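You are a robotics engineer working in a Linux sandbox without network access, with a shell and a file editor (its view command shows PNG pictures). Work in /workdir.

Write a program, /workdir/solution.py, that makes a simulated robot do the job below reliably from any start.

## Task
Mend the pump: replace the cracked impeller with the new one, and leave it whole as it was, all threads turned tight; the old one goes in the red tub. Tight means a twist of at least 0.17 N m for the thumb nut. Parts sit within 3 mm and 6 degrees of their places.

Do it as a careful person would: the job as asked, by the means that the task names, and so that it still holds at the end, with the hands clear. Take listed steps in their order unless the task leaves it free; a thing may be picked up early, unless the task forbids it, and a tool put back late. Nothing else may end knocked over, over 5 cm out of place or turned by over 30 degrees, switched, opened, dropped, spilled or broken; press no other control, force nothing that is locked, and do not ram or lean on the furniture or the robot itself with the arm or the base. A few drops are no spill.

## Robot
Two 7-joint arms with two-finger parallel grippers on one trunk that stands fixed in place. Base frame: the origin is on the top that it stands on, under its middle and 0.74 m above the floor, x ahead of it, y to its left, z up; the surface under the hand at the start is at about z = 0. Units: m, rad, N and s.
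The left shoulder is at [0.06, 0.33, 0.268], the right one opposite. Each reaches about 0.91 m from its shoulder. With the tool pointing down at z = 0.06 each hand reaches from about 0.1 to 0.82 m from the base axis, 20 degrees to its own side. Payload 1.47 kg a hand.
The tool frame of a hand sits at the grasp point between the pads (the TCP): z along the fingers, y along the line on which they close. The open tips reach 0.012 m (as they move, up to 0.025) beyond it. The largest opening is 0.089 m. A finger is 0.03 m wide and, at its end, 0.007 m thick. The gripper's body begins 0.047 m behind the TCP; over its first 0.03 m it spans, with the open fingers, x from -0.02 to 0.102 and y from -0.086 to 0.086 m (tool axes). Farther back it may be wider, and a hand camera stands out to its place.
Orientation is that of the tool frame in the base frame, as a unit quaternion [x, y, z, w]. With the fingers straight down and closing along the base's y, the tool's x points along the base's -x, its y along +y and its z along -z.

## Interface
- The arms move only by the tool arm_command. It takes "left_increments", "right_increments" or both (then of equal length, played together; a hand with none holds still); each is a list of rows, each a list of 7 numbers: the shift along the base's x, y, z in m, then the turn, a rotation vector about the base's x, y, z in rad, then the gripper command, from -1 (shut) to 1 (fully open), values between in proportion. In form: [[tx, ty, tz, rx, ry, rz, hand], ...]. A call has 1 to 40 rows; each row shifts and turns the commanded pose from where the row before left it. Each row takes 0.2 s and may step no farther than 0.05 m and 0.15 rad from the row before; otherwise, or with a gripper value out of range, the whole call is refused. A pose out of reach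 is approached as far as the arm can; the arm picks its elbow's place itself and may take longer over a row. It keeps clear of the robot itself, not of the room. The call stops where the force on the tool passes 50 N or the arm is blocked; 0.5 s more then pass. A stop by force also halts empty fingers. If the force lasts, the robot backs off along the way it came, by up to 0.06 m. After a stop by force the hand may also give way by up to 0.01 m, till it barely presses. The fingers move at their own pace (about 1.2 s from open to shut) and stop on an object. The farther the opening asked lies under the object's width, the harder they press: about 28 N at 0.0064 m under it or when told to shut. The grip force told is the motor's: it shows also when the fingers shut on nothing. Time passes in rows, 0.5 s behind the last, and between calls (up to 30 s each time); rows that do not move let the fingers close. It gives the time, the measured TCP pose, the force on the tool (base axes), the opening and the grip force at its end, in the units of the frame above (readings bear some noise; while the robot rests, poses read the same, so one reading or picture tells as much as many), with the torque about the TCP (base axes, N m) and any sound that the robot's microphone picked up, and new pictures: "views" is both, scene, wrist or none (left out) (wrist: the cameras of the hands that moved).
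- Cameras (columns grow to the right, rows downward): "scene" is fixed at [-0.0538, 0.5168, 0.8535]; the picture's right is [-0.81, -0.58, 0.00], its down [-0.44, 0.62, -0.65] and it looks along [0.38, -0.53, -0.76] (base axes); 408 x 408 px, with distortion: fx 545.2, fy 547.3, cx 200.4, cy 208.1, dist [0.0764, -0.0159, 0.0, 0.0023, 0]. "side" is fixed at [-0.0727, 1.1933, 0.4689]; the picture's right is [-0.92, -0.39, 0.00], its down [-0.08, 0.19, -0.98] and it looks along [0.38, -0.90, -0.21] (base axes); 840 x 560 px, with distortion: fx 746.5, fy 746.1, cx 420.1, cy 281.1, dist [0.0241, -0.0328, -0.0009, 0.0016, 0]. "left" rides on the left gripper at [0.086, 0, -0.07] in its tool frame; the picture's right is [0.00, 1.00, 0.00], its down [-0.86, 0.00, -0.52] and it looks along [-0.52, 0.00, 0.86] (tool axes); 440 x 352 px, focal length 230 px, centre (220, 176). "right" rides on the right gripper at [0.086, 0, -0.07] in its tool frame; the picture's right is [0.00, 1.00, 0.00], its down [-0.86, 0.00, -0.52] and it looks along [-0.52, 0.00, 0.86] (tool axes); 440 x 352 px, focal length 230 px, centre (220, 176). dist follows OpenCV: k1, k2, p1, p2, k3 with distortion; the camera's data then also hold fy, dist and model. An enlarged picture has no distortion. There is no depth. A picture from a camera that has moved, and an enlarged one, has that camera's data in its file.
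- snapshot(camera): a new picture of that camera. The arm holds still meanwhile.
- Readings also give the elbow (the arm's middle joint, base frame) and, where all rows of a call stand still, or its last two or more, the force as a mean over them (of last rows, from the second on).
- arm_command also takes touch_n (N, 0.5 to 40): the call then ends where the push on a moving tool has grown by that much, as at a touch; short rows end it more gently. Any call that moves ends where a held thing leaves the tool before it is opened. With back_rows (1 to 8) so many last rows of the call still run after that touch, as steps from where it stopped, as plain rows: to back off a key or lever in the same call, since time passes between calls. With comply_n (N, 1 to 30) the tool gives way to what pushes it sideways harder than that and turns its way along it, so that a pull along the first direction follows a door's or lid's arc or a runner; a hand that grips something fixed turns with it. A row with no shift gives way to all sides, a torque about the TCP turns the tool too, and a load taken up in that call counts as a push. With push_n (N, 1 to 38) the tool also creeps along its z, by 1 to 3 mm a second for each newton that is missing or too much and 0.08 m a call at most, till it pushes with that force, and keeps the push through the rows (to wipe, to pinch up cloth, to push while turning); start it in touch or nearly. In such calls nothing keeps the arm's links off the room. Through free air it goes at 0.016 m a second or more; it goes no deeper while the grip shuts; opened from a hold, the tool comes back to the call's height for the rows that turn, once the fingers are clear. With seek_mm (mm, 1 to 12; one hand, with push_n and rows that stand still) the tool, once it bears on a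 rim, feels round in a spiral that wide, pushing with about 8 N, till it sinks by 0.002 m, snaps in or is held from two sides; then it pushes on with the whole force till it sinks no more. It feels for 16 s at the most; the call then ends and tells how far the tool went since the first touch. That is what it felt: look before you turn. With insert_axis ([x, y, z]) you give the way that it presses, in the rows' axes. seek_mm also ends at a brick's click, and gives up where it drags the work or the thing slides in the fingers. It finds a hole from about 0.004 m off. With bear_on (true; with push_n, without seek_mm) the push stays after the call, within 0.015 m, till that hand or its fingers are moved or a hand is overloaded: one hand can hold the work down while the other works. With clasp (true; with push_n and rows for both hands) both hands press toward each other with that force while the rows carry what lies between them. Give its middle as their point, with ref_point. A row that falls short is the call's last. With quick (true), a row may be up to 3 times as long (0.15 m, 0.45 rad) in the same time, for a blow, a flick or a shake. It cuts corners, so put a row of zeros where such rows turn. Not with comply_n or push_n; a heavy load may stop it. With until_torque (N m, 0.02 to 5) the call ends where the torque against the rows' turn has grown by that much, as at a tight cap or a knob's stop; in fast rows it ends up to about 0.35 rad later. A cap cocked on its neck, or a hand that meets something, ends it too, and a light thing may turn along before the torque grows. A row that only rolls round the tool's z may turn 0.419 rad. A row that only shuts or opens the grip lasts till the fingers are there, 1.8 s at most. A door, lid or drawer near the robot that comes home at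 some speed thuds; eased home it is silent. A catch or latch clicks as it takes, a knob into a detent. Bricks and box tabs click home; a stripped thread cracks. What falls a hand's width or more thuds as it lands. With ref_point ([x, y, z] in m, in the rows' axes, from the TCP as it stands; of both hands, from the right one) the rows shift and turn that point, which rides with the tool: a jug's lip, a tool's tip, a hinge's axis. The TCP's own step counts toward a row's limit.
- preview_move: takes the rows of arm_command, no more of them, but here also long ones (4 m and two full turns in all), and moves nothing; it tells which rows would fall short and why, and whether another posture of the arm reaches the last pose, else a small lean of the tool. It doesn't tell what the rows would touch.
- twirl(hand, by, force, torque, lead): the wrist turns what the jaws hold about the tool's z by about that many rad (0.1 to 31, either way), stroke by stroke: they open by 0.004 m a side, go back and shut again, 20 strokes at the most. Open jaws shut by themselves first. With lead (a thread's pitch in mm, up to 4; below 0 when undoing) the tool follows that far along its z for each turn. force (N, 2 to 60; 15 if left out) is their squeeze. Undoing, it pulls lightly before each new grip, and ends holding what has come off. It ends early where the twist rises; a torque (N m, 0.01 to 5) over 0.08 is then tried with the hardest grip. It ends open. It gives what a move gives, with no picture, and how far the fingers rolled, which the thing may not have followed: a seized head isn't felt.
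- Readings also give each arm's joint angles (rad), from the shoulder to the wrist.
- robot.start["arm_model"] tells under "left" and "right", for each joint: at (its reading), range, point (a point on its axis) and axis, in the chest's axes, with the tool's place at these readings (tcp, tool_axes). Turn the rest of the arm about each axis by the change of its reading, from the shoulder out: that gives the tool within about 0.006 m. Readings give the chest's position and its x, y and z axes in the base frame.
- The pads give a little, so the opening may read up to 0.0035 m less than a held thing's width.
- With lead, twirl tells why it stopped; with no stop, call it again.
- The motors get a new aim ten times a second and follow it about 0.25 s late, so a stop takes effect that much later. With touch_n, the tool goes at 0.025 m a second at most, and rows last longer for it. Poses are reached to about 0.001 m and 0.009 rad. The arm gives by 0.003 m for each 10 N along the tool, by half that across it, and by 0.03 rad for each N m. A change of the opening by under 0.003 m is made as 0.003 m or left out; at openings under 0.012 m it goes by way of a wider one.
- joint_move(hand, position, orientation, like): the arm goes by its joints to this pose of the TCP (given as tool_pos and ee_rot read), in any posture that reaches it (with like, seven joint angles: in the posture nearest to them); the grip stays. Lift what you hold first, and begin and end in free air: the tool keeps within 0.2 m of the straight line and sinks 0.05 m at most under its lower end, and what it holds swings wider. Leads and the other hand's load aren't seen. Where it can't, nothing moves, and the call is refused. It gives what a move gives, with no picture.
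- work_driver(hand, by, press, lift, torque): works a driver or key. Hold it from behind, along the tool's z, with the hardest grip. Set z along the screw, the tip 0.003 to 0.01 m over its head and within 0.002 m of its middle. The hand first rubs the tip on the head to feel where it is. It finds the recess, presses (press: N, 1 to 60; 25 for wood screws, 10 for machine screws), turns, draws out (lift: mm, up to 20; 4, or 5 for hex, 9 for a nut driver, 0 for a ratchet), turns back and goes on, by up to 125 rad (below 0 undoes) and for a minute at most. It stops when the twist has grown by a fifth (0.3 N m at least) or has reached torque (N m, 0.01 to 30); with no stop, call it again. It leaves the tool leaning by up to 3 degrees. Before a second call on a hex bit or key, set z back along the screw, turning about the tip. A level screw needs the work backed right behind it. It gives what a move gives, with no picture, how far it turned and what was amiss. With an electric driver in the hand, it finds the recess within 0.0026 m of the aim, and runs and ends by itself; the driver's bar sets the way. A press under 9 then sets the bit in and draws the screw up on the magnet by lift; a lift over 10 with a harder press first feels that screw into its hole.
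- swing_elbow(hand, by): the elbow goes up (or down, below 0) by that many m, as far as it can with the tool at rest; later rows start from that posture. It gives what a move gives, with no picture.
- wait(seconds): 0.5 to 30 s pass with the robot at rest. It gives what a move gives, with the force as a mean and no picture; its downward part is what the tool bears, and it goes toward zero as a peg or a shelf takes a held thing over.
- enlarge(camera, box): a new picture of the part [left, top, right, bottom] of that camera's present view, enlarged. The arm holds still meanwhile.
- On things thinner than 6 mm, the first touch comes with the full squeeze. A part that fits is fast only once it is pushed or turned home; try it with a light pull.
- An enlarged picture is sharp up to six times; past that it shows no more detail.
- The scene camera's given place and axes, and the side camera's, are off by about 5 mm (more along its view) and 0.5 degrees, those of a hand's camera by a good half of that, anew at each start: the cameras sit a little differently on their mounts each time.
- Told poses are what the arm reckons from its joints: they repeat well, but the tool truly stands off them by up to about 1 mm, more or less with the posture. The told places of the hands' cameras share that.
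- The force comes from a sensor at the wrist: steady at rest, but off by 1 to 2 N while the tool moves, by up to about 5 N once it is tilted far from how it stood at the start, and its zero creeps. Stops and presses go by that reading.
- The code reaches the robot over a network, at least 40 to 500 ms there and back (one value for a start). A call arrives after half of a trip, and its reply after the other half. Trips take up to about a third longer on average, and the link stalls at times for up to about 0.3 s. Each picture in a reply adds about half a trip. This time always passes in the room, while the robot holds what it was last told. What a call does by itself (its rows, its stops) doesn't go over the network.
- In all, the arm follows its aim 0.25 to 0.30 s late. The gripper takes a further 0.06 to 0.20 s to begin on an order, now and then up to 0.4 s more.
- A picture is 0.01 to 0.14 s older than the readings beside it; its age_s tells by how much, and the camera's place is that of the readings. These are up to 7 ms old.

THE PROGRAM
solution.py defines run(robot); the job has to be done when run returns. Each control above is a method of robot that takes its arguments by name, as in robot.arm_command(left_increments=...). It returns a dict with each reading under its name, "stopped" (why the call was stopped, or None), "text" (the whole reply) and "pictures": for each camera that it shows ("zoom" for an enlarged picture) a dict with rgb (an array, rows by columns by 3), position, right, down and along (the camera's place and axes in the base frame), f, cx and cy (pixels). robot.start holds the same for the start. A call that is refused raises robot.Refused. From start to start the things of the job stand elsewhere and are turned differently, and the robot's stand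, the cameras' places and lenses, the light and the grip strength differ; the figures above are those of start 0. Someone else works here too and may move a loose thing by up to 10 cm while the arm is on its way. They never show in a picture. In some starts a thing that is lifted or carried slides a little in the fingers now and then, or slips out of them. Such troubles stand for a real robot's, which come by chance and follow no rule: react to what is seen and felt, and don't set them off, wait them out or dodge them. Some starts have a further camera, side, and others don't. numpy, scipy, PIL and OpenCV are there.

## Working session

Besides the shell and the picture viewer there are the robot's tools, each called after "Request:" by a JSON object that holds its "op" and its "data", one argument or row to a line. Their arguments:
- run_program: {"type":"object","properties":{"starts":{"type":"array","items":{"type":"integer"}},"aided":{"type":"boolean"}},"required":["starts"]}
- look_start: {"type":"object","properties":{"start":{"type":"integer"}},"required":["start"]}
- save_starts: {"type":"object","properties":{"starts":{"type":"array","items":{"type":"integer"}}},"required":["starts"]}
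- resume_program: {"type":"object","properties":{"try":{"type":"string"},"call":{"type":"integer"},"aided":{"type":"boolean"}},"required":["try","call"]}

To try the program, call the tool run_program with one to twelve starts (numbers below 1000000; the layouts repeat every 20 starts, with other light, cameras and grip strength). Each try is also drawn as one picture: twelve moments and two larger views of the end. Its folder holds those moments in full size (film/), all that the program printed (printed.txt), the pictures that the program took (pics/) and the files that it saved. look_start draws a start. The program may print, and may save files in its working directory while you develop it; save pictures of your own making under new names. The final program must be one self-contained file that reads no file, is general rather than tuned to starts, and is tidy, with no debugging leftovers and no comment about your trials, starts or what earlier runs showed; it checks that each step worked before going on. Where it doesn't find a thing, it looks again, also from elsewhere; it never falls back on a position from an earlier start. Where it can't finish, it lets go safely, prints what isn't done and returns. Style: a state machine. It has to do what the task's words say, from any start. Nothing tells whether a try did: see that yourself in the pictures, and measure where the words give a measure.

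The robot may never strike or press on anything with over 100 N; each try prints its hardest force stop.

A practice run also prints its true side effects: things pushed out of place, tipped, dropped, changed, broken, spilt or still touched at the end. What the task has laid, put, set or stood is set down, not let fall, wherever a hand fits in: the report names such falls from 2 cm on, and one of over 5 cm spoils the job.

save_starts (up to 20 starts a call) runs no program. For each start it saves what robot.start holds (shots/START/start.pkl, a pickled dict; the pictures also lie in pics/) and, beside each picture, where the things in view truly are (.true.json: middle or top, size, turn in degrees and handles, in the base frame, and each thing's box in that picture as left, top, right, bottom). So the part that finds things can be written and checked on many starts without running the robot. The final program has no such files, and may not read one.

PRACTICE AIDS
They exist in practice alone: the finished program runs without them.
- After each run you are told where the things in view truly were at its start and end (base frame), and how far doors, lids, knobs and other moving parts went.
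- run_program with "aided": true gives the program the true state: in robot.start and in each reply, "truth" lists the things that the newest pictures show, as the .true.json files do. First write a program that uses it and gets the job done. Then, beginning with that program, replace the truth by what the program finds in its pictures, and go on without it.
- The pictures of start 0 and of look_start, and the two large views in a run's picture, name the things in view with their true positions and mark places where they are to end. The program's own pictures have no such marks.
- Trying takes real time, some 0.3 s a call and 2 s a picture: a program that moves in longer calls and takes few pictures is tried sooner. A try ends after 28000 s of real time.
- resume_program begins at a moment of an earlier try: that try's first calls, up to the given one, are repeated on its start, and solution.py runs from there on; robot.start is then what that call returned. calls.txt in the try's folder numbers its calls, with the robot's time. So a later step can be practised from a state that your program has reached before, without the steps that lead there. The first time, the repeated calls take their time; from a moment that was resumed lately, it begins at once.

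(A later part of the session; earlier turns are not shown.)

```bash
cd /workdir && sed -n 1130,1540p prog.py
```

```text
        else:
            raise Hopeless(f'there is no room on the table for the {part.name}')
        if not self.lower(tcp[2]):
            self.bench.spoilt_spots.append(block(tcp, 0.05, part.kind.radius + 0.02))
            raise Trouble(f'something is in the way under the {part.name}')
        self.let_go(Where.ASTRAY if hold.makeshift else Where.ASIDE)
        if hold.makeshift:
            self.call_on(self.right)
        return State.CHOOSE

    def discard(self):
        """Stand the cracked impeller in the tub."""
        self.find_tub()
        tcp = at_height(self.bench.tub[0], TUB_FLOOR + self.arm.hold.cloud[:, 2].max())
        self.travel(tcp + CARRY_HEIGHT * UP, self.best_yaw(tcp, IMPELLER.opening, self.arm.yaw))
        if not self.lower(tcp[2]):
            raise Trouble('the cracked impeller met something above the floor of the tub')
        self.let_go(Where.IN_TUB)
        self.check_tub()
        return State.CHOOSE

    def pick_up(self):
        """Take a part that stands on the table, where it was left or near by."""
        arm, part, kind = self.arm, self.part, self.part.kind
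        inspected, part.where = part.lie is not None, Where.ASTRAY
        if not inspected:
            view = next(self.views_round(part.place))
            self.note_tub(view)
            if not (self.note_standing(view, part) and self.stands_free(part)):
                raise Trouble(f'the {part.name} does not stand where it was left')
        tcp = part.place + kind.tcp_above * UP
        wish = arm.yaw if kind is NUT else part.seat_yaw + part.turn - part.seat_turn
        yaw = self.best_yaw(tcp, kind.opening, wish)
        part.misses.append(attitude(yaw))
        self.reach_round(part, yaw, *((6 * MM, GOOD_FIT) if inspected else (12 * MM, SURE_FIT)))
        self.grasp(part)
        arm.move_to_height(arm.aim[2] + HOVER, step=0.02)
        return State.CHOOSE

    def search(self):
        """Look all round for a part that has gone astray, and see how it lies."""
        part, kind = self.part, self.part.kind
        if not any(self.inspect(part, guess) for _ in range(SEARCH_ROUNDS) for guess in self.guesses(part)):
            raise Hopeless(f'the {part.name} was not found')
        if part is self.old and self.bench.in_tub(part.place + part.lie.apply(kind.cloud), 0.0).all():
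            part.where = Where.IN_TUB
            return State.CHOOSE
        if part.lie.apply(UP)[2] < 0.985 or len(part.misses) > 1:
            return State.RETRIEVE
        rise = np.clip(part.place[2] - part.seat[2], 0.0, NUT_LOOSE_RISE if kind is NUT else 0.0)
        if np.linalg.norm(part.place - part.seat - rise * UP) < 3.5 * MM:
            part.where, part.place = Where.SEATED, part.seat + rise * UP
            return State.UNSCREW if kind is NUT else State.LIFT_OUT
        if abs(part.place[2] - kind.height) > 3 * MM or not self.stands_free(part):
            return State.RETRIEVE
        part.where, part.place = Where.ASIDE, at_height(part.place, kind.height)
        if part is self.old or part is self.next_to_fit():
            return State.PICK_UP
        part.lie = None
        return State.CHOOSE

    def retrieve(self):
        """Take a fallen part with either hand, in a grip that lets it be set down more upright."""
        part = self.part
        self.count_trouble()
        grip = self.come_to_grip(part, self.right) or self.come_to_grip(part, self.left)
        if grip is None:
            if part is not self.old or not self.bench.in_tub(part.place, 0.0):
                raise Trouble(f'no hand can get at the {part.name}')
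            part.where = Where.IN_TUB
            self.call_on(self.right)
            return State.CHOOSE
        arm = self.arm
        part.misses.append(attitude(grip.yaw, grip.lean))
        arm.settle(arm.aim[:3].copy(), tolerance=0.8 * MM)
        arm.move(grip.tcp, step=3 * MM, touch_n=4)
        if np.linalg.norm(arm.tcp - grip.tcp) > 4 * MM:
            raise Trouble(f'a finger met something at the {part.name}')
        arm.move(opening=0.0, rest=1)
        self.check_grip(part, grip.widths)
        self.take_hold(part, part.place, part.lie, grip.set_lean)
        arm.move_to_height(arm.aim[2] + 8 * MM, step=4 * MM)
        if arm.move(arm.backed_off()[:3], step=5 * MM, touch_n=12):
            arm.hold, part.where = None, Where.ASTRAY
            raise Trouble(f'the {part.name} is caught on something')
        return State.CHOOSE

    def fit(self):
        """Put the held part on its stud, its shaft or its seat."""
        arm, hold, part, kind = self.arm, self.arm.hold, self.part, self.part.kind
        yaw = self.fitting_yaw(part)
        self.travel(at_height(part.seat, kind.entry + hold.place[2] + CLEARANCE), yaw)
        home = part.seat[2] + (NUT_LOOSE_RISE if kind is NUT else 0.0)
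        for nudge in NUDGES:
            if not self.measure_in_hand(part):
                return self.take_anew(part, 'has shifted too far in the fingers')
            if part is self.cover:
                yaw = arm.yaw + wrap(part.seat_turn - self.measure_turn(part), kind.period)
            offset = attitude(yaw).apply(hold.place)
            arm.settle(at_height(part.seat, kind.entry + 7 * MM) + nudge - offset, yaw)
            waiting = arm.aim[2]
            touched = arm.feel_down(home - offset[2] - 4 * MM, force=5)
            if self.measure_in_hand(part) and touched and arm.from_tool(hold.place)[2] < home + 2 * MM:
                break
            arm.move_to_height(waiting, step=0.01)
        else:
            return self.take_anew(part, 'does not go on')
        arm.hold = None
        arm.move(opening=kind.opening)
        part.where, part.place = Where.SEATED, at_height(part.seat, home)
        rise = self.gauge(part)
        if rise is None or abs(part.place[2] - home) > 2.5 * MM:
            part.where = Where.ASTRAY
            raise Trouble(f'the {part.name} does not sit down in its place')
        if kind is not NUT:
            part.place = part.seat
            arm.move_to_height(arm.aim[2] + HOVER)
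        return State.CHOOSE

    def run_down(self):
        """Turn a nut down to near the cover: one that met it before the others would tip it."""
        arm, nut = self.arm, self.part
        if np.linalg.norm(arm.tcp - nut.place) > 0.02:
            self.go_round(nut)
        least, most = self.roll_range(arm.tcp, NUT.opening)
        first = np.clip(nut.seat_yaw, least + 0.8, most)
        turned, snug = 0.0, False
        while turned < 12 * TURN:
            arm.move(yaw=first, opening=NUT.opening)
            arm.settle(nut.place + NUT.tcp_above * UP, tolerance=0.6 * MM)
            rise = self.gauge(nut)
            if rise is None:
                raise Trouble(f'the {nut.name} is not seen on its stud')
            if rise < NUT_NEAR_RISE + (2 * MM if snug else 0.3 * MM):
                nut.run_down = True
                arm.move_to_height(arm.aim[2] + HOVER, step=0.015)
                return State.CHOOSE
            if snug:
                break
            snug = self.stroke(nut, max(least, first - TURN * (rise - NUT_NEAR_RISE) / PITCH))
            turned += first - arm.aim[3]
        print(f'The {nut.name} does not run down its thread; starting it anew.')
        self.count_trouble()
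        return State.UNSCREW

    def level(self):
        """Bring all the nuts to just over the cover, as it lies flat."""
        for _ in range(4):
            errors = self.nut_rises() - NUT_PLAY
            if np.abs(errors).max() < 0.3 * MM:
                break
            for index in errors.argsort():
                if abs(errors[index]) > 0.15 * MM:
                    self.screw(self.nuts[index], errors[index])
        if np.abs(errors).max() > 1 * MM:
            raise Trouble('the nuts do not come level')
        self.level_nuts = True
        return State.CHOOSE

    def tighten(self):
        """Go round the nuts with a rising twist, so that the cover is drawn down evenly."""
        for torque in TORQUE_ROUNDS:
            for _ in range(8):
                twists = [self.twist(nut, torque) for nut in self.nuts]
                if min(twists) >= min(torque, LEAST_TORQUE):
                    break
            else:
                raise Trouble(f'a nut bears only {min(twists):.2f} N m')
        for nut, twist in zip(self.nuts, twists):
            nut.tight = True
            print(f'The {nut.name} is tight: {twist:.2f} N m.')
        return State.CHOOSE

    def final_check(self):
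        """See that the nuts and the cover sit as they did, look into the tub and stand clear."""
        if np.abs(self.nut_rises()).max() > 1 * MM:
            for nut in self.nuts:
                nut.tight = self.level_nuts = False
            raise Trouble('the cover is not held down evenly')
        if self.old.lie is None:
            self.check_tub()
        self.stand_clear()
        return State.DONE

    def recover(self):
        """After a trouble: see what the hand holds, and get it into free air."""
        arm, hold = self.arm, self.arm.hold
        arm.rest(3)
        if arm.has_lost_hold():
            hold.part.where, hold.part.place = Where.ASTRAY, at_height(arm.tcp, hold.part.kind.height)
            arm.hold = None
        elif not hold and arm.opening == 0.0:
            arm.move(opening=min(float(arm.reading('opening')) + 0.012, FULL_OPENING))
        if arm.aim[2] < FREE_HEIGHT and arm.reaches([self.way_out()]):
            arm.move(self.way_out()[:3], step=0.01)
        arm.straighten()
        arm.lift_elbow()
        if arm is self.left and not arm.hold:
            self.call_on(self.right)
        return State.CHOOSE

    def give_up(self, reason):
        """Set down what is held, stand clear and tell what is left undone."""
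        for step in (self.recover, self.set_aside, self.stand_clear):
            try:
                if self.arm.hold:
                    self.part, self.arm.hold.lean = self.arm.hold.part, 0.0
                if self.arm.hold or step != self.set_aside:
                    step()
            except (Trouble, Hopeless, self.robot.Refused) as trouble:
                print(f'While letting go: {trouble}')
        print(f'Not finished: {reason}.')
        for part in self.parts:
            if part.where is not (Where.IN_TUB if part is self.old else Where.SEATED):
                print(f'Not done: the {part.name} is {part.where.value}.')
            elif part.kind is NUT and self.whole_depths is not None and not part.tight:
                print(f'Not done: the {part.name} is not known to be tight.')

    # ---- planning

    def next_to_fit(self):
        if self.old.where is not Where.IN_TUB:
            return None
        order = [self.new, self.plate, self.cover] + self.nuts
        return next((part for part in order if part.where is not Where.SEATED), None)

    def blocks(self, pump=True):
        """What is in the hand's way, with or without the pump."""
        bench, shown = self.bench, (Where.ASIDE, Where.SEATED) if pump else (Where.ASIDE,)
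        blocks = bench.tall_blocks() + bench.tub_blocks() + bench.spoilt_spots
        for part in self.parts:
            if part.where in shown and part.place is not None:
                blocks += part.blocks()
        return blocks + (bench.pump_blocks() if pump else [])

    def handy(self, points, arm, slack=0.0):
        """Whether this arm's hand moves freely over each of the points."""
        reach, other = apart(points, arm.shoulder), apart(points, arm.shoulder * [1, -1])
        margins = [reach - 0.26, 0.62 - reach, other - 0.24, points[..., 0] - 0.13,
                   gaps(points, self.bench.wall_blocks()) - 0.15]
        return np.min(margins, axis=0) > -slack

    def stands_free(self, part):
        """Whether the right hand can take an upright part on the table in the usual grip."""
        tcp, opening = part.place + part.kind.tcp_above * UP, part.kind.opening
        return (self.handy(tcp, self.right, slack=0.06)
                and hand_gap(self.blocks(), tcp, self.best_yaw(tcp, opening, 0.0), opening) > 3 * MM)

    def best_yaw(self, tcp, opening, wish, lean=0.0, pump=True):
        """A yaw for the hand at this place: with room round it, and else near the wished one."""
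        blocks = self.blocks(pump)
        least, most = self.arm.yaw_range(tcp, margin=0.35)
        yaws = wish + np.arange(-48, 49) * TURN / 16
        yaws = yaws[(least < yaws) & (yaws < most)]
        room = np.array([hand_gap(blocks, tcp, yaw, opening, lean) for yaw in yaws])
        detour = 0.002 * np.abs(wrap(yaws - wish)) + 0.0005 * np.abs(yaws - self.arm.aim[3])
        return yaws[(np.minimum(room, 0.02) - detour).argmax()]

    def seat_yaw(self, part):
        """A yaw for working at a part's seat."""
        tcp = part.seat + part.kind.tcp_above * UP
        if part.kind is NUT:
            return self.roll_range(tcp, NUT.opening)[1] - 0.1
        return self.best_yaw(tcp, part.kind.opening, self.bench.pump[2], pump=False)

    def fitting_yaw(self, part):
        """The yaw that brings the held part to the pump turned as its seat asks."""
        tcp, kind = part.seat + part.kind.tcp_above * UP, part.kind
        if kind is NUT:
            return part.seat_yaw
        exact = self.arm.yaw + part.seat_turn - self.turn_in_hand()
        if kind is PLATE:
            return self.best_yaw(tcp, kind.opening, exact, pump=False)
        blocks = self.blocks(pump=False)
        least, most = self.arm.yaw_range(tcp, margin=0.15)
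        yaws = [yaw for yaw in exact + np.arange(-12, 13) * kind.period if least < yaw < most]
        wish = exact if part is self.cover else part.seat_yaw
        return max(yaws, key=lambda yaw: min(hand_gap(blocks, tcp, yaw, kind.opening), 0.01)
                   - 0.001 * abs(wrap(yaw - wish)))

    def way_out(self):
        """The pose a little way straight up or, with something overhead, back along the fingers."""
        arm, blocks = self.arm, self.blocks()

        def room(pose):
            way = np.linspace(arm.aim[:3], pose[:3], 5)[1:]
            return min(hand_gap(blocks, way, pose[3], arm.opening, pose[4]).min(), 0.0)

        return max([arm.aim + np.r_[HOVER * UP, 0.0, 0.0], arm.backed_off()], key=room)

    def turn_in_hand(self):
        return turn_of(self.arm.rotation * self.arm.hold.rotation)

    def roll_range(self, tcp, opening):
        """The ends of the widest range of yaws through which the hand can roll here."""
        blocks = self.blocks(pump=False)
        yaws = np.linspace(*self.arm.yaw_range(tcp), 60)
        runs = itertools.groupby(yaws, lambda yaw: hand_gap(blocks, tcp, yaw, opening) > CLEARANCE)
        widest = max((list(run) for free, run in runs if free), key=len, default=[0.0])
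        if widest[-1] - widest[0] < 0.8:
            raise Hopeless('there is no room to turn the hand')
        return widest[0], widest[-1]

    def free_spots(self, hold, lean):
        """Poses (TCP, yaw, lean) for setting the held part down, the nearest roomy ones first."""
        arm, cells, blocks = self.arm, self.bench.cells, self.blocks()
        room = self.bench.room(blocks) - hold.part.kind.radius
        fits = ((room > 0.025) & self.handy(cells, arm) & self.handy(cells, self.right)
                & (apart(cells, self.bench.pump) > 0.16))
        cost = (apart(cells, arm.tcp) - 4 * np.minimum(room, 0.09 if hold.makeshift else 0.055)
                + 2 * np.maximum(0.26 + 0.1 * abs(lean) - apart(cells, arm.shoulder), 0))
        balls = self.balls(hold.width, lean)
        standing = (balls[:, 3] - attitude(0.0, lean).apply(balls[:, :3])[:, 2]).max()
        for spot in cells[fits][cost[fits].argsort()][::11]:
            tcp = at_height(spot, standing)
            wish = arm.leaning_yaw(spot, lean) if abs(lean) > 0.3 else arm.yaw
            yaw = self.best_yaw(tcp, hold.width + 0.016, wish, lean)
            if hand_gap(blocks, tcp, yaw, hold.width + 0.016, lean) > 0.018:
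                yield tcp, yaw, lean

    def balls(self, opening, *leans, slack=0.0):
        """Balls that cover the hand and, with this slack, what it holds."""
        hold = self.arm.hold
        if hold is None:
            return hand_balls(opening, *leans)
        load = np.pad(hold.cloud, [(0, 0), (0, 1)], constant_values=slack)
        return np.vstack([hand_balls(hold.width, *leans), load])

    # ---- moving

    def call_on(self, arm):
        """Stand the other arm aside, and bring this one into its working posture."""
        if self.arm.aim[2] < 0.3 or arm is self.left:
            self.stand_clear()
        if arm is self.right:
            self.left.take_posture(0.50, [0.9, -1.0, -0.7, 1.9, -0.6, 2.0, -2.9])
        self.arm = arm
        arm.take_posture(0.0, [0.9, -0.1, 0.0, 1.6, 0.0, 1.6, -2.2])

    def try_travel(self, tcp, yaw, lean=0.0, opening=None, then=None):
        """Go over everything to a pose, with a load no higher than need be; False if there is no way.

        With `then`, the hand must be able to go on to that place.
        """
        arm, goal = self.arm, np.r_[tcp, yaw, lean]
        if apart(tcp, arm.shoulder) < 0.3:
            arm.lift_elbow()
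        blocks = [found for found in self.blocks() if found not in self.bench.robot_blocks[2:]]
        balls = self.balls(max(arm.opening, opening or 0.0), arm.aim[4], lean, slack=SLIDE)
        onward = [] if then is None else [np.r_[then, yaw, lean]]
        if lean and forearm_gap(self.bench.pump_blocks(), [goal, *onward][-1], arm.shoulder) < 0.03:
            return False
        first, last = np.r_[arm.aim[:4], 0.0], np.r_[tcp, yaw, 0.0]
        detours = [[], [np.r_[first[:3], yaw, 0.0]], [np.r_[tcp, first[3], 0.0]],
                   [np.r_[OPEN_SPACE, first[3], 0.0], np.r_[OPEN_SPACE, yaw, 0.0]]]
        low, high = sorted([first[2], last[2]])
        for lowest in [low] if arm.hold else [high, low]:
            routes = [over_blocks(blocks, balls, [arm.aim, first, *detour, last, goal], lowest)
                      for detour in detours]
            for route in sorted(routes, key=lambda poses: max(*np.array(poses)[:, 2], FREE_HEIGHT) // 0.02):
                if np.array(route)[:, 2].max() < 0.6 and arm.reaches(route + onward):
                    for index, pose in enumerate(route):
                        arm.move(pose[:3], *pose[3:], opening=opening if index or len(route) == 1 else None,
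                                 step=0.02 if arm.hold else 0.04)
                    return True
        return False

    def travel(self, tcp, yaw, opening=None):
        if not self.try_travel(tcp, yaw, opening=opening):
            raise Trouble('the arm finds no way to its next place')

    def stand_clear(self):
        spot = np.array([0.36, 0.28 * self.arm.outward, 0.38])
        self.travel(spot, self.best_yaw(spot, FULL_OPENING, 0.0))

    def come_to_grip(self, part, arm):
        """Bring this hand before the best grip on a fallen part that it can reach; None if there is none."""
        def cost(grip):
            missed = [(attitude(grip.yaw, grip.lean) * miss.inv()).magnitude() < 0.3 for miss in part.misses]
            awkward = wrap(grip.yaw - arm.leaning_yaw(grip.tcp, grip.lean)) * grip.lean
            return grip.cost + sum(missed) + 0.05 * abs(awkward)

        grips = sorted(plan_grips(part.kind, part.place, part.lie, self.blocks()), key=cost)
        if grips and arm is not self.arm:
            self.call_on(arm)
        least, most = arm.yaw_range(part.place)
        for grip in grips:
            yaw = (least + most) / 2 + wrap(grip.yaw - (least + most) / 2)
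            before = grip.tcp - attitude(yaw, grip.lean).apply(HOVER * UP)
            if least < yaw < most and self.try_travel(before, yaw, grip.lean, grip.opening, then=grip.tcp):
                return grip
        return None

    def reach_round(self, part, yaw, search, least=GOOD_FIT):
        """Bring the open fingers down round an upright part, measuring it on the way."""
        arm, kind = self.arm, part.kind
        grip_height = kind.tcp_above * UP
        self.travel(part.place + grip_height + HOVER * UP, yaw, kind.opening)
        if self.measure(part, search) < least:
            part.where = Where.ASTRAY
            raise Trouble(f'the {part.name} is not seen where it should be')
        arm.settle(part.place + grip_height + HOVER * UP, tolerance=0.6 * MM)
        if arm.feel_down(part.place[2] + kind.tcp_above, step=5 * MM):
            raise Trouble(f'a finger met something at the {part.name}')
        if self.measure(part, 3 * MM, turn=False) < GOOD_FIT:
            part.where = Where.ASTRAY
            raise Trouble(f'the {part.name} is not between the fingers')
        arm.settle(part.place + grip_height)

    def go_round(self, part):
        """Bring the open fingers round a part in the pump, turned as when its seat was measured."""
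```

```bash
cd /workdir && sed -n 1540,1885p prog.py
```

```text
        """Bring the open fingers round a part in the pump, turned as when its seat was measured."""
        arm, kind = self.arm, part.kind
        tcp = part.place + kind.tcp_above * UP
        if apart(arm.tcp, tcp) > 2 * MM:
            self.travel(tcp + 0.03 * UP, part.seat_yaw, kind.opening)
        if arm.feel_down(tcp[2], step=5 * MM):
            raise Trouble(f'a finger met something at the {part.name}')

    def reach_round_seated(self, part):
        """Reach round a part in the pump; what is measured there the first time is kept as its seat."""
        self.reach_round(part, self.seat_yaw(part), search=4 * MM)
        if not part.seat_measured:
            for owner in [part, self.new] if part is self.old else [part]:
                owner.seat, owner.seat_turn, owner.seat_yaw = part.place, part.turn, self.arm.yaw
                owner.seat_measured = True

    def grasp(self, part):
        self.arm.move(opening=0.0, rest=1)
        self.check_grip(part)
        if self.measure(part, 3 * MM, turn=False) < GOOD_FIT:
            raise Trouble(f'the {part.name} does not sit right in the fingers')
        self.take_hold(part, part.place, spin(part.turn))

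    def check_grip(self, part, widths=None):
        least, most = widths or (part.kind.width, part.kind.width)
        if not least - 4 * MM < self.arm.reading('opening') < most + 4 * MM:
            raise Trouble(f'the fingers did not close on the {part.name}')

    def take_hold(self, part, place, rotation, set_lean=None):
        arm = self.arm
        arm.hold = Hold(part, arm.to_tool(place), arm.rotation.inv() * rotation,
                        float(arm.reading('opening')), set_lean)
        part.where, part.lie, part.misses = Where.HELD, None, []

    def take_anew(self, part, reason):
        print(f'The {part.name} {reason}; taking it anew.')
        self.count_trouble()
        return State.SET_ASIDE

    def free_from_plate(self):
        """The inlet plate may cling to the cover: keep it just over its seat until it lets go."""
        arm, cover = self.arm, self.cover
        z, gripped = arm.aim[2], arm.hold.place[2]
        for _ in range(40):
            for rise in (4.5 * MM, 14 * MM):
                arm.move_to_height(z + rise, step=5 * MM)
                if not self.plate_is_seated():
                    break
            else:
                return
            if not self.measure_in_hand(cover) or arm.hold.place[2] > gripped + 1.5 * MM:
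                break
            arm.feel_down(z + 4.5 * MM)
            arm.rest(20)
        arm.feel_down(z - 1 * MM)
        arm.hold, cover.where = None, Where.SEATED
        raise Trouble('the cover has not come free of the inlet plate')

    def draw_off(self, part):
        """Draw the held part straight up off the pump."""
        kind = part.kind
        self.arm.move_to_height(kind.entry + kind.tcp_above + 6 * MM, step=4 * MM)
        self.measure_in_hand(part)
        return State.CHOOSE

    def lower(self, z):
        """Lower the held part until it stands; False if it does so with the TCP well over this height."""
        arm = self.arm
        if not arm.feel_down(z + 0.012, step=5 * MM):
            arm.feel_down(z - 0.035, force=3)
        early = arm.tcp[2] - z
        if early > 0.014:
            arm.hold.place -= arm.rotation.inv().apply(early * UP)
        return early <= 0.014

    def let_go(self, where):
        arm, hold, part = self.arm, self.arm.hold, self.arm.hold.part
        floor = TUB_FLOOR if where is Where.IN_TUB else 0.0
        part.place = at_height(arm.from_tool(hold.place), floor + part.kind.height)
        part.where, part.turn, arm.hold = where, self.turn_in_hand(), None
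        arm.move(opening=min(hold.width + 0.016, FULL_OPENING), rest=3 if hold.makeshift else 0)
        arm.move_to_height(arm.aim[2] + HOVER, step=0.015)

    def weigh(self):
        """The upward force read with the hand at rest."""
        return self.arm.reading('force')[2]

    def stroke(self, nut, yaw):
        """Shut the fingers on a nut and roll them to this yaw; True if the nut came snug first."""
        arm = self.arm
        arm.move_to_height(arm.aim[2] - 1 * MM, opening=0.0)
        self.check_grip(nut)
        first, near = arm.aim[3], nut.place[2] - nut.seat[2] < 1.5 * PITCH
        guard = dict(until_torque=0.1) if yaw < first else {}
        snug = arm.move(yaw=yaw, roll=0.15 if near else 0.41, **guard)
        nut.place = nut.place - PITCH * (first - arm.aim[3]) / TURN * UP
        return snug

    def screw(self, nut, depth):
        """Turn a nut this far down its stud (up, below 0), or until it is snug."""
        arm = self.arm
        self.go_round(nut)
        least, most = self.roll_range(arm.tcp, NUT.opening)
        angle = TURN * depth / PITCH
        strokes = int(np.ceil(abs(angle) / (most - least)))
        first = np.clip(arm.aim[3], least + max(angle / strokes, 0), most + min(angle / strokes, 0))
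        for _ in range(strokes):
            arm.move(yaw=first, opening=NUT.opening)
            arm.settle(nut.place + NUT.tcp_above * UP, tolerance=0.6 * MM)
            if self.stroke(nut, first - angle / strokes):
                break
        arm.move_to_height(arm.aim[2] + 0.03, opening=NUT.opening, step=0.015)

    def twist(self, nut, torque):
        """Turn a nut on in small steps, by 1 rad at most, until it bears this torque; the torque reached."""
        arm = self.arm
        self.go_round(nut)
        arm.settle(nut.place + NUT.tcp_above * UP, tolerance=0.6 * MM)
        slack, last = arm.reading('wrist_torque')[2], arm.aim[3] - 1.0
        arm.move(opening=0.0, rest=1)
        self.check_grip(nut)
        twists, step = [0.0], 0.04
        while twists[-1] < torque and arm.aim[3] > last:
            if len(twists) > 5 and LEAST_TORQUE < twists[-1] < twists[-5] + 0.015:
                break
            arm.move(yaw=arm.aim[3] - step)
            twists.append(arm.reading('wrist_torque')[2] - slack)
            stiffness = max((twists[-1] - twists[-2]) / step, 0.8)
            step = np.clip((torque + 0.02 - twists[-1]) / stiffness, 0.025, 0.1)
        arm.move_to_height(arm.aim[2] + 0.03, opening=NUT.opening, step=0.015)
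        return max(twists)

    # ---- looking

    def look_from(self, tcp, yaw):
        """A picture from this place or, if that is out of reach, from the nearest handy one."""
        opening = None if self.arm.hold else FULL_OPENING
        if not self.try_travel(tcp, self.best_yaw(tcp, FULL_OPENING, yaw), opening=opening):
            cells = self.bench.cells[self.handy(self.bench.cells, self.arm)]
            near = at_height(cells[apart(cells, tcp).argmin()], tcp[2])
            self.travel(near, self.best_yaw(near, FULL_OPENING, bearing(near, tcp)), opening)
        return self.arm.snapshot()

    def views_round(self, point, height=0.25):
        """Pictures from over a point, and then from all round the table."""
        yield self.look_from(at_height(point, height), self.best_yaw(at_height(point, 0.1), 0.05, self.arm.yaw))
        yield self.look_from(at_height(point, 0.33), self.arm.yaw + np.pi)
        for x, y, yaw in SURVEY_POSES:
            yield self.look_from(np.array([x, y, SURVEY_HEIGHT]), yaw)

    def views_of_pump(self):
        """Enlarged pictures of the pump's top from all round."""
        arm, pump = self.arm, self.bench.pump
        least, most = self.roll_range(at_height(pump, 0.185), FULL_OPENING)
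        self.travel(at_height(pump, 0.24), most, FULL_OPENING)
        views = []
        for yaw, z in zip(np.linspace(most, max(least, most - 0.75 * TURN), 4), (0.24, 0.185, 0.185, 0.21)):
            arm.move(yaw=yaw)
            arm.move_to_height(z)
            views.append(arm.close_up(at_height(pump, NUT.seat), 0.065))
        return views

    def nut_depths(self, views):
        """How far the top of each nut lies under that of the cover."""
        tops = [triangulate(views, part.kind, part.place) for part in self.nuts + [self.cover]]
        if any(top is None for top in tops):
            raise Trouble('the nuts and the cover are not all seen on the pump')
        return tops[3][2] - np.array(tops)[:3, 2]

    def nut_rises(self):
        """How much higher each nut stands, against the cover, than it did in the whole pump."""
        rises = self.whole_depths - self.nut_depths(self.views_of_pump())
        for nut, rise in zip(self.nuts, rises):
            nut.place = nut.seat + max(rise, 0.0) * UP
        return rises

    def guesses(self, part):
        """Look round the table; yield each new place that shows something like the part, and its seat."""
        tried = []
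        for count, view in enumerate(self.views_round(part.place)):
            self.note_tub(view)
            for guess in self.candidates(view, part)[:4] + [part.seat + part.kind.middle] * (count == 1):
                if all(np.linalg.norm(guess - other) > 0.02 for other in tried):
                    tried.append(guess)
                    yield guess

    def views_of(self, point, half):
        """Up to three enlarged pictures of a point, from directions as far apart as can be."""
        arm, blocks = self.arm, self.blocks()
        cells = self.bench.cells[::8, ::8][self.handy(self.bench.cells[::8, ::8], arm, slack=0.03)]
        options = []
        for cell, rise in itertools.product(cells[apart(cells, point).argsort()[:40]], (0.0, 0.1)):
            tcp = at_height(cell, max(point[2] + 0.14, FREE_HEIGHT) + rise)
            for yaw in np.linspace(*arm.yaw_range(tcp, margin=0.3), 20):
                ray = point - tcp - attitude(yaw).apply(arm.lens_place)
                right, down, ahead = arm.lens_axes @ attitude(yaw).inv().apply(unit(ray))
                if (abs(right) < 0.22 * ahead and -0.5 * ahead < down < 0.2 * ahead
                        and gaps(point - np.linspace(0.03, 0.8, 60)[:, None] * ray, blocks).min() > 2 * MM
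                        and hand_gap(blocks, tcp, yaw, FULL_OPENING) > 0.02):
                    options.append((tcp, yaw, ray))
        views, fresh = [], heading(next(self.fresh_bearings))

        def merit(option):
            ray = option[2]
            spread = [np.linalg.norm(unit(ray) - unit(point - view.eye)) for view in views]
            return (min([0.8, *spread]) - 2 * np.linalg.norm(ray) - 0.5 * abs(unit(ray)[2] + 0.85)
                    + 0.1 * unit(ray) @ fresh)

        for _ in range(min(len(options), 10)):
            options.sort(key=merit)
            tcp, yaw, _ = options.pop()
            if len(views) < 3 and self.try_travel(tcp, yaw, opening=FULL_OPENING):
                views.append(arm.close_up(point, half))
        return views

    def inspect(self, part, guess):
        """Find out from close by how a loose part lies; False if it is not near the guess."""
        kind = part.kind
        for _ in range(2):
            views = self.views_of(guess, 0.04 + kind.radius)
            if len(views) < 2:
                return False
            aim, guess = guess, find_middle(views, [self.own_mask(view, part) for view in views], guess, kind.size)
            if np.linalg.norm(guess - aim) < 0.025:
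                break
        place, lie, score = fit_lie(views, kind, guess)
        twins = [other.place for other in self.parts
                 if other is not part and other.kind is kind and other.where is not Where.ASTRAY]
        if score < FAIR_FIT or any(np.linalg.norm(place - twin) < 8 * MM for twin in twins):
            return False
        part.place, part.lie = place, lie
        return True

    def note_tub(self, view):
        """Keep the tub's place if the picture shows all of it."""
        for middle, area, pixels in view.blobs(view.mask('red', self.table), TUB_RIM / 2)[:1]:
            rim = view.on_level(pixels, TUB_RIM * 0.65)[:, :2].astype(np.float32)
            (x, y), sides, degrees = cv2.minAreaRect(rim)
            whole = pixels.min() > 1 and np.all(pixels.max(axis=0) < np.array(view.rgb.shape[1::-1]) - 2)
            if whole and np.abs(np.sort(sides) - np.sort(TUB_SIZE) - 0.004).max() < 0.016:
                turn = np.radians(degrees + (90 if sides[0] < sides[1] else 0))
                self.bench.tub = np.array([x, y, 0.0]), turn
                return True
        return False

    def find_tub(self):
        """Look for the tub until it is seen from close above, and return that picture."""
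        for _ in range(3):
            view = next((view for view in self.views_round(self.bench.tub[0], 0.19) if self.note_tub(view)), None)
            if view is None:
                break
            if apart(self.arm.tcp, self.bench.tub[0]) < 0.06:
                return view
        raise Hopeless('the tub was not found')

    def check_tub(self):
        view = self.find_tub()
        brown = view.blobs(view.mask('brown', self.table), TUB_FLOOR + 0.01)
        if not any(area > 5e-4 and self.bench.in_tub(middle, 0.015) for middle, area, _ in brown):
            self.old.where = Where.ASTRAY
            raise Trouble('the cracked impeller is not seen in the tub')

    def own_mask(self, view, part):
        """Where the picture has the part's colour, other known things of a like colour left out."""
        mask = view.mask(part.colour, self.table)
        others = [other.place + other.kind.cloud * [1.2, 1.2, 1] for other in self.parts
                  if other is not part and other.where in (Where.SEATED, Where.ASIDE) and other.place is not None
                  and {other.colour, part.colour} in ({part.colour}, {'brass', 'brown'})]
        if part is self.cover:
            others.append(base_points(*self.bench.pump, share=1.05))
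        for points in others:
            cv2.fillConvexPoly(mask, cv2.convexHull(view.pixels(points).astype(np.int32)), 0)
        return mask | view.mask('deep blue', self.table) if part is self.cover else mask

    def candidates(self, view, part):
        """The middles of what looks like this loose part in the picture, the likeliest first."""
        kind, found = part.kind, []
        for middle, area, _ in view.blobs(self.own_mask(view, part), 0.4 * kind.height):
            ray = np.linspace(view.eye, middle, 120)
            clear = np.cumprod(gaps(ray, self.bench.pump_blocks()) > 0).sum()
            middle = ray[max(clear - 3, 0)] if clear < len(ray) else middle
            share = area * (clear / len(ray)) ** 2 / (np.pi * kind.size ** 2)
            if (0.2 < share < 3 and gaps(ray[:clear], self.bench.tall_blocks()).min(initial=1.0) > 0
                    and -0.08 < middle[0] < 0.68 and abs(middle[1]) < 0.65 and apart(middle, view.eye) < 0.5):
                found.append((abs(share - 1) if part.place is None else apart(middle, part.place), middle))
        return [middle for _, middle in sorted(found, key=lambda candidate: candidate[0])]

    def note_standing(self, view, part):
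        """Keep the place of the likeliest candidate for a part that stands on the table, if there is one."""
        for middle in self.candidates(view, part):
            if middle[2] < part.kind.height and middle[0] > 0.03:
                part.place = at_height(middle, part.kind.height)
                return True
        return False

    def measure(self, part, search, turn=True):
        """Measure an upright part from close by; how well it fits there."""
        kind = part.kind
        with_marks = turn and kind.marks is not None
        view = self.arm.close_up(part.place - (0.015 * UP if with_marks else 0),
                                 search + (kind.radius if with_marks else kind.width / 2 + 6 * MM))
        place, score = view.fit_top(kind, part.place, search)
        if score > GOOD_FIT:
            part.place = place
            if with_marks:
                part.turn = view.fit_marks(kind, place, part.turn)[1]
        return score

    def measure_in_hand(self, part):
        """Measure how far the held part has slid down the fingers; False if it is not held well."""
        arm, hold, kind = self.arm, self.arm.hold, part.kind
        usual = arm.from_tool(at_height(hold.place, kind.tcp_above))
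        view = arm.close_up(usual - 6 * MM * UP, kind.width / 2 + 0.015)
        top = view.fit_on_axis(kind, usual, 5 * MM, 1.5 * MM, np.arange(0, 21, 4) * MM)
        if top is None:
            return False
        hold.place[2] = arm.to_tool(top)[2]
        return -3 * MM < hold.place[2] - kind.tcp_above < 7 * MM

    def measure_turn(self, part):
        place = self.arm.from_tool(self.arm.hold.place)
        view = self.arm.close_up(place - 0.03 * UP, 0.055)
        return view.fit_marks(part.kind, place, self.turn_in_hand())[1]

    def plate_is_seated(self):
        """With the cover raised a little: does the plate's pale rim show on the dark casing?"""
        facing = self.arm.yaw + np.pi
        arcs = np.array([circle(self.plate.seat - 18 * MM * UP, radius, facing - 0.7, facing + 0.7)[0]
                         for radius in np.array([32.6, 33.0, 33.4, 33.8, 34.2, 34.6, 36.5]) * MM])
        view = self.arm.close_up(arcs.mean(axis=(0, 1)), 0.025)
        red, _, blue = view.sample(view.rgb, arcs).transpose(2, 0, 1)
        pale = (red[:-1] > 1.7 * np.median(red[-1]) + 8) & (red[:-1] > 0.8 * blue[:-1])
        return pale.any(axis=0).mean() > 0.25

    def gauge(self, part):
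        """With the fingers open round a part: how far over its seat it is; None if it is not there."""
        view = self.arm.close_up(part.place, part.kind.width / 2 + 9 * MM)
        top = view.fit_on_axis(part.kind, at_height(part.seat, part.place[2]), 4 * MM, 2.5 * MM)
        if top is None:
            return None
        part.place = at_height(part.seat, top[2])
        return top[2] - part.seat[2]


def run(robot):
    Job(robot).run()
```

```bash
cd /workdir && cat tools/rec.sh; W=170 tools/rec.sh runs/045_start10 | head -70; cat tools/seg.py | head -40; ls tools
```

```text
#!/bin/bash
# rec.sh run... : the recovery story of runs
for r in "$@"; do echo "== $r"; grep -hE "DROP|LIE|GRIP|SAY|Error" /workdir/runs/$r/log.txt | grep -v "is tight\|slipped out" | sed 's/^ *//; s/thumb //; s/0\./\./g; s/  */ /g; s/\[ /[/g' | cut -c1-${W:-150}; done
== runs/045_start10
"""seg.py run first last [truth names...] : compact log between call numbers"""
import sys,re
L=open(f'/workdir/runs/{sys.argv[1]}/log.txt').read().split('\n'); a,b=int(sys.argv[2]),int(sys.argv[3]); n=0
for l in L:
    m=re.match(r'  #(\d+)',l)
    if m: n=int(m.group(1))
    if not a<=n<=b: continue
    if l.startswith('     T '):
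        t=[x for x in l[7:].split('; ') if any(k in x for k in sys.argv[4:])]
        if t: print('   T',*[re.sub(r'^\w+ ','',x).replace(', ',',') for x in t])
    elif 'enlarge' in l or 'snapshot' in l: print(l.strip().split(' [')[0],end=' ')
    else:
        l=re.sub(r' (j3|j7|gf|t)=\S+','',l).replace(', ',',').replace(' r n=',' n').replace('stopped in row','row').replace(' (right hand)','').replace('the commanded pose is now the measured one','').replace('the torque grew by the amount asked','torque')
        print(re.sub(r'\s+',' ',l).replace('0.','.')[:190])
brute.py
ed.py
ld.py
lie.py
mont.py
moves.py
ov.py
rec.sh
refit.py
refit2.py
seg.py
st.sh
sum.sh
vw.pygrep: /workdir/runs/runs/045_start10/log.txt: No such file or directory
```

```bash
cd /workdir && W=170 tools/rec.sh 045_start10 | head -70
```

```text
== 045_start10
SAY PICK_UP: the inlet plate is not seen where it should be
LIE PLATE #350 n=3 mid=[.393 -.172 .011] vote=[-3. 2. -4.] tilt=0 s=.60 truth inlet plate err=[-.4 .2 -1.6] tilt=0 4s
LIE NUT #510 n=3 mid=[.227 -.039 .009] vote=[1. -. -.] tilt=2 s=.43 truth nut err=[.8 .8 -.3] tilt=0 4s
LIE NUT #550 n=3 mid=[.231 -.017 .011] vote=[2. -1. -.] tilt=95 s=.40 truth nut err=[.4 .3 -.6] tilt=90 4s
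GRIP right #554 cost=1.22 yaw=-3.04 lean=15>55 w=25-25 tcp=[.23 -.017 .03 ]
SAY RETRIEVE: a finger met something at the nut 1
LIE NUT #578 n=3 mid=[.232 -.017 .012] vote=[2. -1. -.] tilt=90 s=.43 truth nut err=[.7 .2 -.5] tilt=90 4s
GRIP right #582 cost=1.28 yaw=.15 lean=-12>-40 w=25-25 tcp=[.228 -.017 .031]
SAY RETRIEVE: a finger met something at the nut 1
LIE NUT #605 n=3 mid=[.232 -.017 .011] vote=[4. -. -.] tilt=88 s=.38 truth nut err=[.7 .1 -.8] tilt=90 3s
GRIP right #608 cost=1.58 yaw=-4.57 lean=0>-5 w=18-18 tcp=[.232 -.017 .029]
LIE NUT #645 n=3 mid=[.22 -.058 .011] vote=[3. . .] tilt=89 s=.39 truth nut err=[.7 .4 -1.2] tilt=90 3s
GRIP right #649 cost=.49 yaw=-3.02 lean=-25>55 w=25-25 tcp=[.23 -.056 .031]
LIE NUT #677 n=3 mid=[.162 -.063 .008] vote=[1. -. -2.] tilt=177 s=.37 3s
GRIP right #681 cost=2.25 yaw=-3.62 lean=-12>65 w=25-25 tcp=[.166 -.065 .029]
LIE NUT #736 n=3 mid=[.503 -.174 .011] vote=[1. 1. -.] tilt=90 s=.41 truth nut err=[1. .4 -.6] tilt=90 4s
GRIP right #739 cost=.97 yaw=-4.79 lean=0>-35 w=25-25 tcp=[.503 -.173 .03 ]
LIE NUT #778 n=3 mid=[.519 -.2 .012] vote=[3. -1. .] tilt=54 s=.51 truth nut err=[.6 .4 -.4] tilt=53 4s
GRIP right #782 cost=.07 yaw=-3.66 lean=-12>40 w=25-25 tcp=[.525 -.203 .032]
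LIE NUT #820 n=3 mid=[.539 -.21 .009] vote=[1. -1. 4.] tilt=3 s=.42 truth nut err=[-.1 .2 -.4] tilt=0 4s
SAY The pump is mended and the cracked impeller is in the tub.
```

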